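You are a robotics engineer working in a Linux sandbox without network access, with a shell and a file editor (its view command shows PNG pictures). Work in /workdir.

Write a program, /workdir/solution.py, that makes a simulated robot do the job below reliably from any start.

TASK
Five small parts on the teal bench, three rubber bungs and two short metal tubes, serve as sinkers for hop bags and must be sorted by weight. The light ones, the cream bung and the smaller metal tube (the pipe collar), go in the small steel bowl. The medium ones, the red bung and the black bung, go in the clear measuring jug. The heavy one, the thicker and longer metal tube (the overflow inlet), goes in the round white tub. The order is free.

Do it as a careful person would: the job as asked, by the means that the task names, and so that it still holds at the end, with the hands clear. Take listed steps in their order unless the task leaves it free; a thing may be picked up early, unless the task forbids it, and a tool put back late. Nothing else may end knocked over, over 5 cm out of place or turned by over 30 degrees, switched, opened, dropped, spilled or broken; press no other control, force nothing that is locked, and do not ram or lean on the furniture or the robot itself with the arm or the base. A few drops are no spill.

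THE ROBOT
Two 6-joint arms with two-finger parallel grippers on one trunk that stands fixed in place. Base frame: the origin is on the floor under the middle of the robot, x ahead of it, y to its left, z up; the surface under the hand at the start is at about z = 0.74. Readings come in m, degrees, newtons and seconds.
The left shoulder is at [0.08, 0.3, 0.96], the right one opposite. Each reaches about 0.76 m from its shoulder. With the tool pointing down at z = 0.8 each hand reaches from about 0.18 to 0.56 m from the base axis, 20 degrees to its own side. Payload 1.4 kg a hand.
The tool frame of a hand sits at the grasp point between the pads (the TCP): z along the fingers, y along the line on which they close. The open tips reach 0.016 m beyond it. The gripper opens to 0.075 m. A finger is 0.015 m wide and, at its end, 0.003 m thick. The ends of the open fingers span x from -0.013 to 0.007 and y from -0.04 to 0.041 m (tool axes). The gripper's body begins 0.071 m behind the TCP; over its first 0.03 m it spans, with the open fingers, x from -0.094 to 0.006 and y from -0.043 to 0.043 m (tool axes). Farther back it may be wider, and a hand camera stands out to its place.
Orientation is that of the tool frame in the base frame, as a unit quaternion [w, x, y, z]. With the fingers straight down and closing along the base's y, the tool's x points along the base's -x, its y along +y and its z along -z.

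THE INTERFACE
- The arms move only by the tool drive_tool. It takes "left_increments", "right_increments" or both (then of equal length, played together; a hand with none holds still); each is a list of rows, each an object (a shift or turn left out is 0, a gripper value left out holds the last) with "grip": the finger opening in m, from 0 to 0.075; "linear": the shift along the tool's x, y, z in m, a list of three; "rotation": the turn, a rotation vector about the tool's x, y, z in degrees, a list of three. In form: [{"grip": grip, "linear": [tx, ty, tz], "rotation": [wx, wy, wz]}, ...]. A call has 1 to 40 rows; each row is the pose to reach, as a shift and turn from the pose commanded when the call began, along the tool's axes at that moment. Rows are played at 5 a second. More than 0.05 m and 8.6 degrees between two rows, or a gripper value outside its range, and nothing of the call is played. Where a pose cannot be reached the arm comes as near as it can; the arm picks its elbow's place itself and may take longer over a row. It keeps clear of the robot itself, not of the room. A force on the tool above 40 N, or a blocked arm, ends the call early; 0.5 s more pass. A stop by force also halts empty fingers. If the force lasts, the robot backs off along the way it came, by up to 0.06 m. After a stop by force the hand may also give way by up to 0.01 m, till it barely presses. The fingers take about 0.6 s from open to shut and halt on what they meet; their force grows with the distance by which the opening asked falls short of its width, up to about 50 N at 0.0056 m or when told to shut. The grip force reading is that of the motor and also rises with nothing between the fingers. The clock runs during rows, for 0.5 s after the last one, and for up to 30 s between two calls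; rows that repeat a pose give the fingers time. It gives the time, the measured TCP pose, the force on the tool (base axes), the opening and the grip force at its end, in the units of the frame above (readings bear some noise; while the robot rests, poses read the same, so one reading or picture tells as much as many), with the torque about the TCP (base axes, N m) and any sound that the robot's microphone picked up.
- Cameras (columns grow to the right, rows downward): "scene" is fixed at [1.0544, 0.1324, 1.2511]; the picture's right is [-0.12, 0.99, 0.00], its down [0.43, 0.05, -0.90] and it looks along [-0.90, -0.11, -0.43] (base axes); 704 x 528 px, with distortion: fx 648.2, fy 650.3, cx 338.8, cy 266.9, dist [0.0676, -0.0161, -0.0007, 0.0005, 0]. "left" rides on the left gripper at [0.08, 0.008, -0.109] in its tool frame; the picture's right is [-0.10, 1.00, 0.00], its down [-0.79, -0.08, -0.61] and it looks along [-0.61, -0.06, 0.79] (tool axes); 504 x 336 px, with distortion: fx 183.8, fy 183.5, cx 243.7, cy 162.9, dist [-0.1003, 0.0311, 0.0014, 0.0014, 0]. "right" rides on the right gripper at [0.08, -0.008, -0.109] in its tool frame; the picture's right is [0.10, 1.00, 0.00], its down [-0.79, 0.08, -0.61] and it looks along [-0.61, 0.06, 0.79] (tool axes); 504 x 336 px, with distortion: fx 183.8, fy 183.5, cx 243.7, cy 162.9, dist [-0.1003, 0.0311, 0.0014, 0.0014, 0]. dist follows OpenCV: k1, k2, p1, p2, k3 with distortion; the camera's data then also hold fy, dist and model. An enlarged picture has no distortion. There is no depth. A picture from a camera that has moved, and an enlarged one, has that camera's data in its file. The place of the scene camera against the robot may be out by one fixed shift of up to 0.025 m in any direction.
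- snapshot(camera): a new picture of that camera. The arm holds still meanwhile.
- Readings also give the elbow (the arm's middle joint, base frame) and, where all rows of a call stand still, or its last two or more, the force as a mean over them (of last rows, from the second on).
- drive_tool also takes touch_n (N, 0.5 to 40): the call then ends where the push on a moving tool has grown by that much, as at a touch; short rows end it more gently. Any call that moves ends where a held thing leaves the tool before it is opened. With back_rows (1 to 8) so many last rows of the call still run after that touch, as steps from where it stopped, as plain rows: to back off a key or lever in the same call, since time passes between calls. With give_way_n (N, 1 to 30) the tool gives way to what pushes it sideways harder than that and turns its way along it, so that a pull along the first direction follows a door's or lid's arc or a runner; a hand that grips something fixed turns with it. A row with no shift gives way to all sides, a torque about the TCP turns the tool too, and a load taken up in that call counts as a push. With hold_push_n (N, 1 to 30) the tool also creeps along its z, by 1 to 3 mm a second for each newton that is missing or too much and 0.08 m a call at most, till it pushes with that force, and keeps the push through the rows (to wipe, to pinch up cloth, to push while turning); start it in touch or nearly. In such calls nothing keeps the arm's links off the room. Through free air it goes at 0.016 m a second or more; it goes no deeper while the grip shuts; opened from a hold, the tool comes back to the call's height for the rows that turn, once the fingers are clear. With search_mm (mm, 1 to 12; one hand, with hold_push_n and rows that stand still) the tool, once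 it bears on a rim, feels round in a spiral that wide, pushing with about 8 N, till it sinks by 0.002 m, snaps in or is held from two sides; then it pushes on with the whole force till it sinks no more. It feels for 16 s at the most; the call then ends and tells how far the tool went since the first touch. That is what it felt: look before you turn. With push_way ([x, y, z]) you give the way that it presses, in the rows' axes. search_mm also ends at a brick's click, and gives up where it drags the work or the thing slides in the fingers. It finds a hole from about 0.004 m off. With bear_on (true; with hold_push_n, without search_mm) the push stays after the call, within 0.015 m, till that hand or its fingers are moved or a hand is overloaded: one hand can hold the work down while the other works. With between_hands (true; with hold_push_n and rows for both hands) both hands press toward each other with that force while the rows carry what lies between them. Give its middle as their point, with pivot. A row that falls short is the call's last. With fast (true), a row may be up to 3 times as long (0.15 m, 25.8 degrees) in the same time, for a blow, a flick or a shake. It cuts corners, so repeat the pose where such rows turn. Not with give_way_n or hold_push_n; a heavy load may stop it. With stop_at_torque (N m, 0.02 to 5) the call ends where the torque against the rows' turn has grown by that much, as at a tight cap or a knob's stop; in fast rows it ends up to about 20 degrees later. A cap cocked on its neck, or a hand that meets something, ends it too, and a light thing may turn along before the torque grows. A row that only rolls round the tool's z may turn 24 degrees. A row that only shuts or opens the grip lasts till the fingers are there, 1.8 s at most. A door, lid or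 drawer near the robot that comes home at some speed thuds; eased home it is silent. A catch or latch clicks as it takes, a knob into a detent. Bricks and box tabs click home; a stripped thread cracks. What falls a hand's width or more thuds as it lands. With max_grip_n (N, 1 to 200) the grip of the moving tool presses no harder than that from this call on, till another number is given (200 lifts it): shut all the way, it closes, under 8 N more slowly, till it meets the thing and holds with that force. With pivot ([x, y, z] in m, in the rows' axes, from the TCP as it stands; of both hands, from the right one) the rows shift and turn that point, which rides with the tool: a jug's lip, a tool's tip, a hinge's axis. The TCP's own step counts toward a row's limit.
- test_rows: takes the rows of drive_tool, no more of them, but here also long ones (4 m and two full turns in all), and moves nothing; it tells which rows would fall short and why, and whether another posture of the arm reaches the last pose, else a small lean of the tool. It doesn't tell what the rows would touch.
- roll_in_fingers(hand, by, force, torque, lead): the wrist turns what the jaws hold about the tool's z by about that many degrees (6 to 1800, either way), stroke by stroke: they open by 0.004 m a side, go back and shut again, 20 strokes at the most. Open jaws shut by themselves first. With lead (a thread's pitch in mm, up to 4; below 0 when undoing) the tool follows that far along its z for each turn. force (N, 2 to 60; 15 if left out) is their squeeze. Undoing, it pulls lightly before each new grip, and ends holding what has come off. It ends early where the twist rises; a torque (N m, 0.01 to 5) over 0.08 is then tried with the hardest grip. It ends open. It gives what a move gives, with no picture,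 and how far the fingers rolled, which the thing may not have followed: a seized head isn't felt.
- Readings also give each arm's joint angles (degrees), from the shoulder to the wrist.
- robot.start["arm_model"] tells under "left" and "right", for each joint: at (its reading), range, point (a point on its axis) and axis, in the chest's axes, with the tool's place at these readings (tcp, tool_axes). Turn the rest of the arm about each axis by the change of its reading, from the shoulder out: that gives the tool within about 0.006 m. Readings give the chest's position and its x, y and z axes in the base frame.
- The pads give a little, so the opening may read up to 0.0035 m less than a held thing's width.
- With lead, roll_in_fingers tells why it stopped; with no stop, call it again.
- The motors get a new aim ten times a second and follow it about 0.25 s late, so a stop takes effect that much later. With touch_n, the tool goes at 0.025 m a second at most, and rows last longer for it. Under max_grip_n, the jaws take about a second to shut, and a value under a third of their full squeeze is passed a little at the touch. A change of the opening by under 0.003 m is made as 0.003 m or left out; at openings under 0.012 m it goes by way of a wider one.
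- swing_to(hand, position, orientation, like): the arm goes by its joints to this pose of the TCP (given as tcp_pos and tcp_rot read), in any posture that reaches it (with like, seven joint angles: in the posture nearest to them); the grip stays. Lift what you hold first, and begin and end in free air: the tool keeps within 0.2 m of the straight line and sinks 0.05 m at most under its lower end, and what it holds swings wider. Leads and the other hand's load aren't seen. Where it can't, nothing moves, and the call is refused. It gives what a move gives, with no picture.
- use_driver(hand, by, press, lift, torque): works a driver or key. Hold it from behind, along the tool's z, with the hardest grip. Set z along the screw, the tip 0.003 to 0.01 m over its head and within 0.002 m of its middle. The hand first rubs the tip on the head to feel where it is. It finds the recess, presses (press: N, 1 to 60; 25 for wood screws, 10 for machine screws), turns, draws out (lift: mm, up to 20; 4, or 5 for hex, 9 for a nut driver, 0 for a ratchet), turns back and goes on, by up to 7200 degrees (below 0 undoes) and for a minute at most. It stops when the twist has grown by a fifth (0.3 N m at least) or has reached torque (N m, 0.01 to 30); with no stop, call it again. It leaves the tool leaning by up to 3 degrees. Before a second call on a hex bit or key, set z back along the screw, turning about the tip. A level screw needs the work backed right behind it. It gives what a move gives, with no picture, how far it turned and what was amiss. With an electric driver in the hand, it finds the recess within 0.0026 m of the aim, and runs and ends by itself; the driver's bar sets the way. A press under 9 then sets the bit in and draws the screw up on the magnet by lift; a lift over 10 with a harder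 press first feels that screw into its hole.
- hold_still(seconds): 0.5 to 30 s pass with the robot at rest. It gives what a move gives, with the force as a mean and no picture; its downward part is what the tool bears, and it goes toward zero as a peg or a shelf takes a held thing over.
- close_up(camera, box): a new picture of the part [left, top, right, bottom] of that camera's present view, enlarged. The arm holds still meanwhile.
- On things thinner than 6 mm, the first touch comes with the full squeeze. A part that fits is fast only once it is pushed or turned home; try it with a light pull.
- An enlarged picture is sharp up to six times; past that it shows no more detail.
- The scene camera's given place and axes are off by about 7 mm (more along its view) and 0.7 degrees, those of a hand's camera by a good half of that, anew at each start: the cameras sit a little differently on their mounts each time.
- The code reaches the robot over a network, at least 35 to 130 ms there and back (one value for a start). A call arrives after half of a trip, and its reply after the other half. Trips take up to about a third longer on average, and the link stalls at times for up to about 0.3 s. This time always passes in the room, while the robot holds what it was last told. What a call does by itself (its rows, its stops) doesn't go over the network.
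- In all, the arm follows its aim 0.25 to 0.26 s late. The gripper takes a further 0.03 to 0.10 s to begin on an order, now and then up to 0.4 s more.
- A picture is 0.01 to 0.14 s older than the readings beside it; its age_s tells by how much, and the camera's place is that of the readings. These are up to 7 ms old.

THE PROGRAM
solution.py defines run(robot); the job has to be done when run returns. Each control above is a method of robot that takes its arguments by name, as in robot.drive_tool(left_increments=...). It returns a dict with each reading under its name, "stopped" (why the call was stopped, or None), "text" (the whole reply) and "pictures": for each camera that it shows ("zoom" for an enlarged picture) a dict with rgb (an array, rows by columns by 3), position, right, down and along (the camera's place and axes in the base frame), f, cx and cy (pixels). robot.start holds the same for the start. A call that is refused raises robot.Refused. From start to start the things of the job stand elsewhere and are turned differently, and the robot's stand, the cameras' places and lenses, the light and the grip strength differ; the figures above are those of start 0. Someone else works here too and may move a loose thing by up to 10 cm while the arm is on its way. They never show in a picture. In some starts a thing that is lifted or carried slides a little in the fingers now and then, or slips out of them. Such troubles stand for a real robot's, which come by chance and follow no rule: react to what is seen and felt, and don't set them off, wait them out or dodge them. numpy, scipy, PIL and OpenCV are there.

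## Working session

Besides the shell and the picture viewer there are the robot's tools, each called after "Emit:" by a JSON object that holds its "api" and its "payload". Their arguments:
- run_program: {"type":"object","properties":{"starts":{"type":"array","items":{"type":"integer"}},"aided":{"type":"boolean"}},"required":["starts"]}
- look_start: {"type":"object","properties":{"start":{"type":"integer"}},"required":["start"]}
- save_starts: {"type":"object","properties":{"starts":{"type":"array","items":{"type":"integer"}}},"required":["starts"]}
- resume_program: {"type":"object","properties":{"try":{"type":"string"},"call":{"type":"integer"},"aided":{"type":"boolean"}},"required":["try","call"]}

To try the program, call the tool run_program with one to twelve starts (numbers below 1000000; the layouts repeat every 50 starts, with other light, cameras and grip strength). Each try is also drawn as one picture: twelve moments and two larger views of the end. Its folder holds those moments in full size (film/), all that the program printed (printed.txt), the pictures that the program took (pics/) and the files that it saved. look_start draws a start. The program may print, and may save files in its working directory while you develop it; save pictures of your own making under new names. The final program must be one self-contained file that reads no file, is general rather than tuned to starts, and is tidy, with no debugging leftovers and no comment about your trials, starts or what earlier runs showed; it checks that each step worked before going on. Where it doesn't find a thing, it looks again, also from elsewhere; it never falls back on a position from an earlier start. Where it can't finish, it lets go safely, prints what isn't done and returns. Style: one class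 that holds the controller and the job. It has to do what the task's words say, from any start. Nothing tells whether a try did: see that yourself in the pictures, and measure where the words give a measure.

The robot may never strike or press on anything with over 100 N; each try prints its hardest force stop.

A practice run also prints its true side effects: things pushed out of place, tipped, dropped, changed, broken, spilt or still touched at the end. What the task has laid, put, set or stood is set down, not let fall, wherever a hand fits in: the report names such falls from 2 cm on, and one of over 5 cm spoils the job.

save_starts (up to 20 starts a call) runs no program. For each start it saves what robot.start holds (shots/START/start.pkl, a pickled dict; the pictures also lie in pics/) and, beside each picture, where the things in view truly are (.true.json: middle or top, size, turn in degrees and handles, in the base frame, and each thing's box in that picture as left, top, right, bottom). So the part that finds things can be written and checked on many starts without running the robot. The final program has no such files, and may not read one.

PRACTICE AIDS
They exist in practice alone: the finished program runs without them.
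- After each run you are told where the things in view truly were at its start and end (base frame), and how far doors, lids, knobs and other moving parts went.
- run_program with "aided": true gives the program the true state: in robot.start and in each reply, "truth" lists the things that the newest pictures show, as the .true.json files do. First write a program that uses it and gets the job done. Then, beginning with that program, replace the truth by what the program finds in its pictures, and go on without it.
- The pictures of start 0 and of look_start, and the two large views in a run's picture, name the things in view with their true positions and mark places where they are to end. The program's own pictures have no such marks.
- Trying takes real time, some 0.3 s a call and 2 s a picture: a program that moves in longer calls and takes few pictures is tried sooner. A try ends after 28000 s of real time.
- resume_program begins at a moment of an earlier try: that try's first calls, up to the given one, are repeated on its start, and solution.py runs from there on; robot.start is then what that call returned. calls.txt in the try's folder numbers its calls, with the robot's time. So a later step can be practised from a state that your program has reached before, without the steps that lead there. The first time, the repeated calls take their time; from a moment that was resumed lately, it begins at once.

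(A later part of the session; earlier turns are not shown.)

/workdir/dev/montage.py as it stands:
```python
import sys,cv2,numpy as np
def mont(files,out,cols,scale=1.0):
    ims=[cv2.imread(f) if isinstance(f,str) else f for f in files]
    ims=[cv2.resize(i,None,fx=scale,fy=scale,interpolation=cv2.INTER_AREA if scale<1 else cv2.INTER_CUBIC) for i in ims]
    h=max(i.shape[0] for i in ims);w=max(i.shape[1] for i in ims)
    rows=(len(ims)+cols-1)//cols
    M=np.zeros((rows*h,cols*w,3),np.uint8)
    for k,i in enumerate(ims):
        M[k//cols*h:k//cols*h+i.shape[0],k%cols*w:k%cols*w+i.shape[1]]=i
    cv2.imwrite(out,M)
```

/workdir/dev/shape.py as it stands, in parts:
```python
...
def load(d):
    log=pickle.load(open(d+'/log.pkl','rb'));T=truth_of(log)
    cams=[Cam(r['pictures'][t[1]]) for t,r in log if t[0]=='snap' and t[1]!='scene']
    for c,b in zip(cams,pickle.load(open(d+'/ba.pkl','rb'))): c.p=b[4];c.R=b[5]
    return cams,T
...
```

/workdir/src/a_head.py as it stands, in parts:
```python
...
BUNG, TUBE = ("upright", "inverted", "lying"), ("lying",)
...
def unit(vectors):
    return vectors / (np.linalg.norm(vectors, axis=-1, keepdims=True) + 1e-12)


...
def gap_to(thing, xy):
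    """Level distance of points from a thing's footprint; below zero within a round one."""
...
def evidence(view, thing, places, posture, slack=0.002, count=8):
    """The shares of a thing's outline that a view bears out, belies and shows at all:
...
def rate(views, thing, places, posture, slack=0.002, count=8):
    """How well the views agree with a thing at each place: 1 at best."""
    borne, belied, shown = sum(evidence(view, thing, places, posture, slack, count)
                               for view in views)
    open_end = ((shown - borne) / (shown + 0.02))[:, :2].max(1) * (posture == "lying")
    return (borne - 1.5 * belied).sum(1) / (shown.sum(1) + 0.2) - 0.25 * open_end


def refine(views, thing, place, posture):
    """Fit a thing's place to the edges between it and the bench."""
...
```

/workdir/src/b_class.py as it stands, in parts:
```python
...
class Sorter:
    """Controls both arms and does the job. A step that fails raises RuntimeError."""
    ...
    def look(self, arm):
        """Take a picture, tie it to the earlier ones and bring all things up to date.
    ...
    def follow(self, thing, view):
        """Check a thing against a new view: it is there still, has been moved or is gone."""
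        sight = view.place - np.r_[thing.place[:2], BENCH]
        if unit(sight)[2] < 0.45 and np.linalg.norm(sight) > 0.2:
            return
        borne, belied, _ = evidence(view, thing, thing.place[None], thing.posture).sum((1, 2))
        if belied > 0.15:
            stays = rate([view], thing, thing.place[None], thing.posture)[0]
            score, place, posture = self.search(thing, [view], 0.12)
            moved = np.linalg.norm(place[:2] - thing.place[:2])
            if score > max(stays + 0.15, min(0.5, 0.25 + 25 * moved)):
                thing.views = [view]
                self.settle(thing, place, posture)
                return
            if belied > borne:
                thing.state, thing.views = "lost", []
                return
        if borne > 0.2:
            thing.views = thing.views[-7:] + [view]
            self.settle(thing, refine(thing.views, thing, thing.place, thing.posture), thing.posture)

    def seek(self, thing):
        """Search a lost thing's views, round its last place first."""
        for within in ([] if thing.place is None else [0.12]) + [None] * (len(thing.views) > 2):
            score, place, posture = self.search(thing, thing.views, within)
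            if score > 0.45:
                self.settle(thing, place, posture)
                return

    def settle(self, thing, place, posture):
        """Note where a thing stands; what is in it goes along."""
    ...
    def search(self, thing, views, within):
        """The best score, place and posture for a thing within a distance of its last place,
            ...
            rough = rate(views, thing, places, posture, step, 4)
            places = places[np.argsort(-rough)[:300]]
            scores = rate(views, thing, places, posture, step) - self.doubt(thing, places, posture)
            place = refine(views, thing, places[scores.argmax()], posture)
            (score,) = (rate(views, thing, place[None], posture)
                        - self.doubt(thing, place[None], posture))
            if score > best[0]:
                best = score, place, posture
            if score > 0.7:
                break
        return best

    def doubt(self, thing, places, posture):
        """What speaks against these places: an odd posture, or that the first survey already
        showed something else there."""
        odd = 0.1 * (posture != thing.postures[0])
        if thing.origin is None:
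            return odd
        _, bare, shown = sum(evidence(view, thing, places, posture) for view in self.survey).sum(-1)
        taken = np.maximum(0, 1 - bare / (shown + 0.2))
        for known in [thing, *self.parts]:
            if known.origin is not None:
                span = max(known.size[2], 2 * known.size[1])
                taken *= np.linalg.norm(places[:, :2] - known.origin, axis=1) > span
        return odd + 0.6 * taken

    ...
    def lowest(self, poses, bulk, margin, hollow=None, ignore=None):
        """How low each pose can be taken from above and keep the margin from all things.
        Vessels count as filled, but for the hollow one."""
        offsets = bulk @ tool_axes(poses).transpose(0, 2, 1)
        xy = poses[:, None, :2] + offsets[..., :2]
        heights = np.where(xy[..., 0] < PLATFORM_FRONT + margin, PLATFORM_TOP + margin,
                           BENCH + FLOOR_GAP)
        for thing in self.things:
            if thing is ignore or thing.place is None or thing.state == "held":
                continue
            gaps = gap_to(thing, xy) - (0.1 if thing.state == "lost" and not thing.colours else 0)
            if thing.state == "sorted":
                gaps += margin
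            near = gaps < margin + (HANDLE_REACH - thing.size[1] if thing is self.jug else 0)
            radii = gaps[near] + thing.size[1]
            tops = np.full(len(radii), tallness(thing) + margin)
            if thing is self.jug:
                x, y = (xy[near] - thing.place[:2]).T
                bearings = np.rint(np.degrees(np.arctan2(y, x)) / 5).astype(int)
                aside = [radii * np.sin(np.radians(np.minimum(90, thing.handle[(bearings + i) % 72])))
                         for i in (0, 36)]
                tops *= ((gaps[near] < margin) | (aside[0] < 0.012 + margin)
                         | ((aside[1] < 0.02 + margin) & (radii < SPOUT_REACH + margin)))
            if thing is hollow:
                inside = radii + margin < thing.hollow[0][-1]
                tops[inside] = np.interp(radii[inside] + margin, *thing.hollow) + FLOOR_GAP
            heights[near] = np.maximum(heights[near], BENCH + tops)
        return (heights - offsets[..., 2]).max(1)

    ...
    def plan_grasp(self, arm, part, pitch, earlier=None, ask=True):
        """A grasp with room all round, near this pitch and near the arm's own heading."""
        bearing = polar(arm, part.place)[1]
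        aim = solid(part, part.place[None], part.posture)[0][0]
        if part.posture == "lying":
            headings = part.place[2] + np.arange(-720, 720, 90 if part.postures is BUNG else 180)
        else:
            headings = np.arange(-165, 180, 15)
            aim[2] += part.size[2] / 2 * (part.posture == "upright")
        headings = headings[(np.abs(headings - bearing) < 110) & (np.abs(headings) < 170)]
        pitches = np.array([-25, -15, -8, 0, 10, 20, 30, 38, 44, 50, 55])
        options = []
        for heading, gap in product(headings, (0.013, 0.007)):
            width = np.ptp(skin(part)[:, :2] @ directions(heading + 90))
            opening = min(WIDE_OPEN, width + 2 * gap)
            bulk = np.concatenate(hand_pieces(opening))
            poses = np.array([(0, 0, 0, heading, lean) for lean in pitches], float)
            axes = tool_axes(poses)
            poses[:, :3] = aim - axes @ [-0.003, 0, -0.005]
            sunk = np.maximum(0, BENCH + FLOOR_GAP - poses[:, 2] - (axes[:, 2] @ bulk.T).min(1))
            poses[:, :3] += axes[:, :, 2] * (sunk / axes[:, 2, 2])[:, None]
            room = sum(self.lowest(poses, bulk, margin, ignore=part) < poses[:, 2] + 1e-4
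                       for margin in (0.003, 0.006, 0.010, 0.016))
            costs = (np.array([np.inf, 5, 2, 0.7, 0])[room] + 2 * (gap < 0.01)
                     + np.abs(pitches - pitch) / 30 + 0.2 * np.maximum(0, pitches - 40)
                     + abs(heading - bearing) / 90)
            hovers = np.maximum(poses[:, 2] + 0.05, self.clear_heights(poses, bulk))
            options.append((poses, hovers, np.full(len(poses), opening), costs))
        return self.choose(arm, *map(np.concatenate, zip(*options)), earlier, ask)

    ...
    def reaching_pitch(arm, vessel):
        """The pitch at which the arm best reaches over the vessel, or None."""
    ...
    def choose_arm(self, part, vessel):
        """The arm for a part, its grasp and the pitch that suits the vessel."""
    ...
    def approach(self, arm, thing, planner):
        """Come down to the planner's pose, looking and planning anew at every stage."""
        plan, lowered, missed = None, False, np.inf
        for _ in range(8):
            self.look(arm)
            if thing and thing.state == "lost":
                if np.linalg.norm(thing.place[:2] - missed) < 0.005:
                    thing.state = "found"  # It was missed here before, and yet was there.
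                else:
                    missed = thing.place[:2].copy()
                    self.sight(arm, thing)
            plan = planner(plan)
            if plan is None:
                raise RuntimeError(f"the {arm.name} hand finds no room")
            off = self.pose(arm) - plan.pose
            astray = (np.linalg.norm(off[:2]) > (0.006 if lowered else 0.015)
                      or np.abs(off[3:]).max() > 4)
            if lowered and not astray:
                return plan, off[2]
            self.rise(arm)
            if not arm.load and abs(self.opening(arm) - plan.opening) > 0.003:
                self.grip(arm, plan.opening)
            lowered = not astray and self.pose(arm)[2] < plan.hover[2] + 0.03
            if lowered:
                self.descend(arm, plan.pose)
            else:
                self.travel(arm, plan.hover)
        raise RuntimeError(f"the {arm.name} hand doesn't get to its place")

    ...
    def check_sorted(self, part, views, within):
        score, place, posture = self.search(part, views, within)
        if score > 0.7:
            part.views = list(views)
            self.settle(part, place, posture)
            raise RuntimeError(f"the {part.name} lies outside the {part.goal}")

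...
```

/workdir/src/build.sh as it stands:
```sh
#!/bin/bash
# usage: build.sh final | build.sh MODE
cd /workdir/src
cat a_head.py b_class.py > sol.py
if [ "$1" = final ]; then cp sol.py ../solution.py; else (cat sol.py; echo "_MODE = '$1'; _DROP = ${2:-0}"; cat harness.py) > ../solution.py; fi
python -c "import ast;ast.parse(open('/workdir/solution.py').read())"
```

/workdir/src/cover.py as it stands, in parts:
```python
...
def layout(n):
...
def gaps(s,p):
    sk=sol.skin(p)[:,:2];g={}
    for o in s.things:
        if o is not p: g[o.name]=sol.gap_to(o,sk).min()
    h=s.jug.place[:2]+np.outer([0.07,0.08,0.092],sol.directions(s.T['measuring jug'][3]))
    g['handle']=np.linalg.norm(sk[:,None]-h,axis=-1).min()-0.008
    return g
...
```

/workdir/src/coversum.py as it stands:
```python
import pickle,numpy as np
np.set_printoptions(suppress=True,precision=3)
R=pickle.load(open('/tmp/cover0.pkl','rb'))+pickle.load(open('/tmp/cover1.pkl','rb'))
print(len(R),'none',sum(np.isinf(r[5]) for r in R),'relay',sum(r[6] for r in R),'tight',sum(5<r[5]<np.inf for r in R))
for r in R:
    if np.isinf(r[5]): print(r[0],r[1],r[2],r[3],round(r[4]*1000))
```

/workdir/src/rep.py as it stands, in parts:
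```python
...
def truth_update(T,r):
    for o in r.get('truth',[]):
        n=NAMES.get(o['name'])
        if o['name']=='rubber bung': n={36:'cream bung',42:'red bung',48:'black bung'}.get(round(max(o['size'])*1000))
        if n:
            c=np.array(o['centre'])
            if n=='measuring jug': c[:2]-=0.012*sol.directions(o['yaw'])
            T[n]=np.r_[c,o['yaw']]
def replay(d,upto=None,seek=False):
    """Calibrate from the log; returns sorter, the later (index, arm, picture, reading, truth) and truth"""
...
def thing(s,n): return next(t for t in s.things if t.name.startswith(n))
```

```bash
cd /workdir/src; export OMP_NUM_THREADS=1 OPENBLAS_NUM_THREADS=1
python - <<'E'
p='b_class.py';s=open(p).read()
def rep(a,b,n=1):
    global s
    assert s.count(a)==n,(a,s.count(a))
    s=s.replace(a,b)
rep('''                gaps += margin
''','''                gaps += margin - 0.001
''')
rep('''            headings = part.place[2] + np.arange(-720, 720, 90 if part.postures is BUNG else 180)
''','''            headings = part.place[2] + np.arange(-720, 720, 15 if part.postures is BUNG else 180)
''')
rep('''                       for margin in (0.003, 0.006, 0.010, 0.016))
            costs = (np.array([np.inf, 5, 2, 0.7, 0])[room] + 2 * (gap < 0.01)
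''','''                       for margin in (0.0005, 0.003, 0.006, 0.010, 0.016))
            askew = (part.posture == "lying") * np.sin(np.radians(2 * (heading - part.place[2]))) ** 2
            costs = (np.array([np.inf, 12, 5, 2, 0.7, 0])[room] + 2 * (gap < 0.01) + 8 * askew
''')
rep('''            astray = (np.linalg.norm(off[:2]) > (0.006 if lowered else 0.015)
                      or np.abs(off[3:]).max() > 4)
''','''            leeway = 0.015 if not lowered else 0.01 if arm.load else 0.006
            astray = np.linalg.norm(off[:2]) > leeway or np.abs(off[3:]).max() > 4
''')
open(p,'w').write(s)
p='rep.py';s=open(p).read()
rep("T[n]=np.r_[c,o['yaw']]","T[n]=np.r_[c,o['yaw'],o.get('tilt',0)]")
open(p,'w').write(s)
E
./build.sh work 0.8
cat > ev3.py <<'E'
from rep import *
out=[]
for d in sys.argv[2:]:
    s,later,T0=replay(d,seek=True)
    st={t.name:t.state for t in s.things}
    for t in s.things: t.state='x'
    cases={}
    for i,a,p,r,T in later:
        s.reading=r;s.steady_picture=lambda arm:p;v=s.look(a);v.i=i;v.rgb=p['rgb'];v.pattern=None if v is not s.views[-1] else v.pattern
        for t in s.parts:
            c=T[t.name]
            if t.postures is sol.BUNG and np.linalg.norm(c[:2]-t.origin)>0.01 and c[2]<0.761 and min(sol.gap_to(x,c[:2]) for x in s.vessels.values())>0:
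                e=sol.evidence(v,t,np.r_[c[:2],0][None],'upright').sum((1,2))
                if e[0]>0.2 and sol.unit(v.place-c[:3])[2]>0.45:
                    w=NS(**{k:getattr(v,k) for k in 'place axes focal distortion centre teal labels i'.split()})
                    cases.setdefault((t.name,*c[:2].round(3)),(c,[]))[1].append(w)
    for k,(c,V) in cases.items(): out.append((d,k[0],c,V[:4]))
pickle.dump(out,open(sys.argv[1],'wb'))
E
(python ev3.py /tmp/c1.pkl 014_start10 014_start11 014_start12 013_start2 013_start19 &  python ev3.py /tmp/c2.pkl 014_start13 014_start14 014_start15 013_start6; wait)
cat > ev4.py <<'E'
from rep import *
s=sol.Sorter(NS(start=pickle.load(open('/workdir/shots/1/start.pkl','rb'))))
for d,name,c,V in pickle.load(open('/tmp/c1.pkl','rb'))+pickle.load(open('/tmp/c2.pkl','rb')):
    t=thing(s,name);o=[]
    for n in range(1,min(3,len(V))+1):
        r=[]
        for po in sol.BUNG:
            t.place=np.r_[c[:2],0];t.postures=(po,) if po!='lying' else ('upright','lying')
            if po=='lying':
                P=np.array([(*c[:2],y) for y in range(0,360,30)],float);P=np.array([sol.refine(V[:n],t,p,po) for p in P]);pl=P[sol.rate(V[:n],t,P,po,0.0005,16).argmax()]
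            else: pl=sol.refine(V[:n],t,t.place,po)
            r.append([sol.rate(V[:n],t,pl[None],po,sl,16)[0] for sl in (0.002,0.0003)])
        r=np.array(r);o.append('%.2f %.2f %.2f/%.2f %.2f %.2f y%3.0f'%(*r.T.ravel(),(pl[2]-c[3]-90+180)%360-180))
    print(d[4:],name[:3],'tilt %3.0f'%c[4],' | '.join(o))
E
python ev4.py
```

```text
start10 cre tilt   0 0.83 0.68 0.74/0.62 0.56 0.58 y-91 | 0.88 0.74 0.75/0.68 0.59 0.62 y-111 | 0.93 0.76 0.76/0.72 0.49 0.45 y-26
start10 bla tilt   0 0.76 0.60 0.76/0.65 0.13 0.41 y180 | 0.87 0.79 0.89/0.80 0.43 0.29 y 54 | 0.91 0.77 0.66/0.81 0.30 -0.14 y 55
start10 red tilt  82 0.83 0.72 0.83/0.57 0.42 0.83 y-177
start11 bla tilt   0 0.75 0.71 0.76/0.74 0.46 0.76 y115 | 0.88 0.80 0.81/0.88 0.59 0.28 y-162 | 0.92 0.82 0.80/0.92 0.47 0.24 y-133
start11 red tilt   0 0.81 0.66 0.77/0.69 0.55 0.66 y-173 | 0.90 0.76 0.76/0.67 0.53 0.45 y-111 | 0.94 0.74 0.82/0.74 0.42 0.39 y-146
start12 cre tilt   0 0.83 0.71 0.75/0.71 0.58 0.63 y-131 | 0.91 0.77 0.80/0.66 0.49 0.48 y-144 | 0.94 0.73 0.79/0.73 0.47 0.41 y-147
start2 cre tilt   0 0.73 0.60 0.71/0.73 0.24 0.60 y154 | 0.89 0.40 0.69/0.78 0.01 0.36 y 50 | 0.93 0.54 0.72/0.71 0.09 0.17 y 48
start2 cre tilt   0 0.83 0.76 0.75/0.75 0.57 0.66 y169 | 0.91 0.78 0.77/0.78 0.64 0.44 y-99 | 0.94 0.79 0.71/0.82 0.54 0.45 y-73
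start19 red tilt  82 0.44 0.73 0.83/0.06 0.11 0.83 y -1 | 0.45 0.39 0.91/0.04 0.13 0.87 y -3 | 0.50 0.34 0.94/0.15 0.03 0.91 y -2
start13 cre tilt  82 0.61 0.52 0.50/0.45 0.43 0.40 y 88 | 0.60 0.54 0.54/0.41 0.42 0.40 y -2 | 0.56 0.55 0.60/0.26 0.31 0.43 y -3
start13 cre tilt  82 0.70 0.69 0.83/0.48 0.45 0.66 y -3 | 0.68 0.67 0.91/0.39 0.32 0.54 y -4 | 0.77 0.65 0.94/0.10 0.20 0.55 y -3
start13 bla tilt   0 0.76 0.51 0.71/0.48 -0.18 0.58 y  9 | 0.87 0.64 0.88/0.68 0.00 0.65 y 10 | 0.92 0.77 0.71/0.79 0.10 0.29 y  4
start13 red tilt  82 0.71 0.69 0.68/0.44 0.64 0.67 y165
start14 cre tilt   0 0.83 0.83 0.83/0.83 0.52 0.64 y-167 | 0.91 0.78 0.83/0.89 0.54 0.46 y-165 | 0.94 0.78 0.79/0.93 0.51 0.40 y-159
start14 bla tilt 180 0.43 0.78 0.81/-0.11 0.44 0.56 y173 | 0.71 0.89 0.39/-0.18 0.74 -0.06 y-176 | 0.65 0.93 0.38/-0.20 0.75 -0.02 y-15
start14 red tilt 180 0.83 0.83 0.83/0.75 0.83 0.83 y 33 | 0.79 0.88 0.81/0.49 0.87 0.63 y 28 | 0.73 0.92 0.53/0.32 0.92 0.27 y  3
start15 cre tilt   0 0.80 0.68 0.66/0.55 0.46 0.58 y-77 | 0.89 0.72 0.76/0.58 0.49 0.37 y-109 | 0.91 0.70 0.78/0.63 0.51 0.49 y-108
start6 bla tilt   0 0.62 0.33 0.49/0.47 -0.14 0.26 y132 | 0.80 0.55 0.64/0.72 0.00 0.06 y-38 | 0.87 0.74 0.74/0.84 0.17 0.13 y 32
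```

```bash
cd /workdir/src; export OMP_NUM_THREADS=1 OPENBLAS_NUM_THREADS=1
python - <<'E'
p='b_class.py';s=open(p).read()
def rep(a,b,n=1):
    global s
    assert s.count(a)==n,(a,s.count(a))
    s=s.replace(a,b)
rep('''thing.posture), thing.posture)

''','''thing.posture), thing.posture)
            if len(thing.views) < 5:  # So few views leave its posture in doubt.
                self.locate(thing, thing.views, 0.012)

''')
rep('''        for within in ([] if thing.place is None else [0.12]) + [None] * (len(thing.views) > 2):
            score, place, posture = self.search(thing, thing.views, within)
            if score > 0.45:
                self.settle(thing, place, posture)
                return
''','''        if thing.place is not None and self.locate(thing, thing.views, 0.12):
            return
        if len(thing.views) > 2:
            self.locate(thing, thing.views, None)

    def locate(self, thing, views, within, least=0.45):
        """Search these views for a thing, and take its place from them if they show it."""
        score, place, posture = self.search(thing, views, within)
        if score > least:
            thing.views = list(views)
            self.settle(thing, place, posture)
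        return score > least
''')
rep('''            if score > 0.7:
                break
''','''            if score > 0.8 and not within:
                break
''')
rep('odd = 0.1 * (posture','odd = 0.05 * (posture')
rep('''        score, place, posture = self.search(part, views, within)
        if score > 0.7:
            part.views = list(views)
            self.settle(part, place, posture)
            raise''','''        if self.locate(part, views, within, 0.65):
            raise''')
open(p,'w').write(s)
E
./build.sh work 0.8
cat > cover2.py <<'E'
from cover import *
# parts dropped next to vessels, any posture
rng=np.random.default_rng(int(sys.argv[1]));res=[]
for n in range(int(sys.argv[1]),30,2):
    s=layout(n)
    if s is None: continue
    for p in s.parts:
        p0=p.place.copy();v=s.vessels[p.goal]
        for k in range(4):
            f=rng.uniform(0.2,0.8)
            p.place=np.r_[(1-f)*p0[:2]+f*v.place[:2]+rng.normal(0,0.05,2),rng.uniform(0,360) if p.postures is sol.BUNG else p0[2]+rng.normal(0,25)];p.posture=rng.choice(p.postures)
            g=gaps(s,p);name=min(g,key=g.get)
            if g[name]<-0.006 or (g[name]<=0 and name not in s.vessels) or p.place[0]<0.19: continue
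            try: arm,gr,pitch=s.choose_arm(p,v);c=gr.cost;relay=s.reaching_pitch(arm,v) is None
            except RuntimeError: c=np.inf;relay=False
            res.append((n,p.name+' '+p.posture,p.place.copy(),name,g[name],c,relay))
        p.place=p0;p.state='held'
pickle.dump(res,open(f'/tmp/cover{sys.argv[1]}.pkl','wb'))
E
(python cover2.py 0 & python cover2.py 1; wait); python coversum.py
```

```text
390 none 9 relay 0 tight 29
0 red bung inverted [  0.542  -0.038 341.62 ] white tub 15
10 overflow inlet lying [ 0.43  -0.125  4.019] red bung 6
14 black bung inverted [  0.637  -0.122 261.147] measuring jug 29
14 red bung upright [ 0.508 -0.062 98.715] measuring jug -4
16 overflow inlet lying [  0.532  -0.094 -24.004] white tub -4
7 pipe collar lying [  0.694   0.224 -18.246] steel bowl 3
19 pipe collar lying [ 0.584  0.09  42.085] steel bowl 1
25 red bung upright [  0.454  -0.083 175.636] white tub 7
27 overflow inlet lying [  0.483  -0.31  -13.732] white tub 8
```

```bash
cd /workdir/src; ./build.sh work 0
```

```text
(no output)
```

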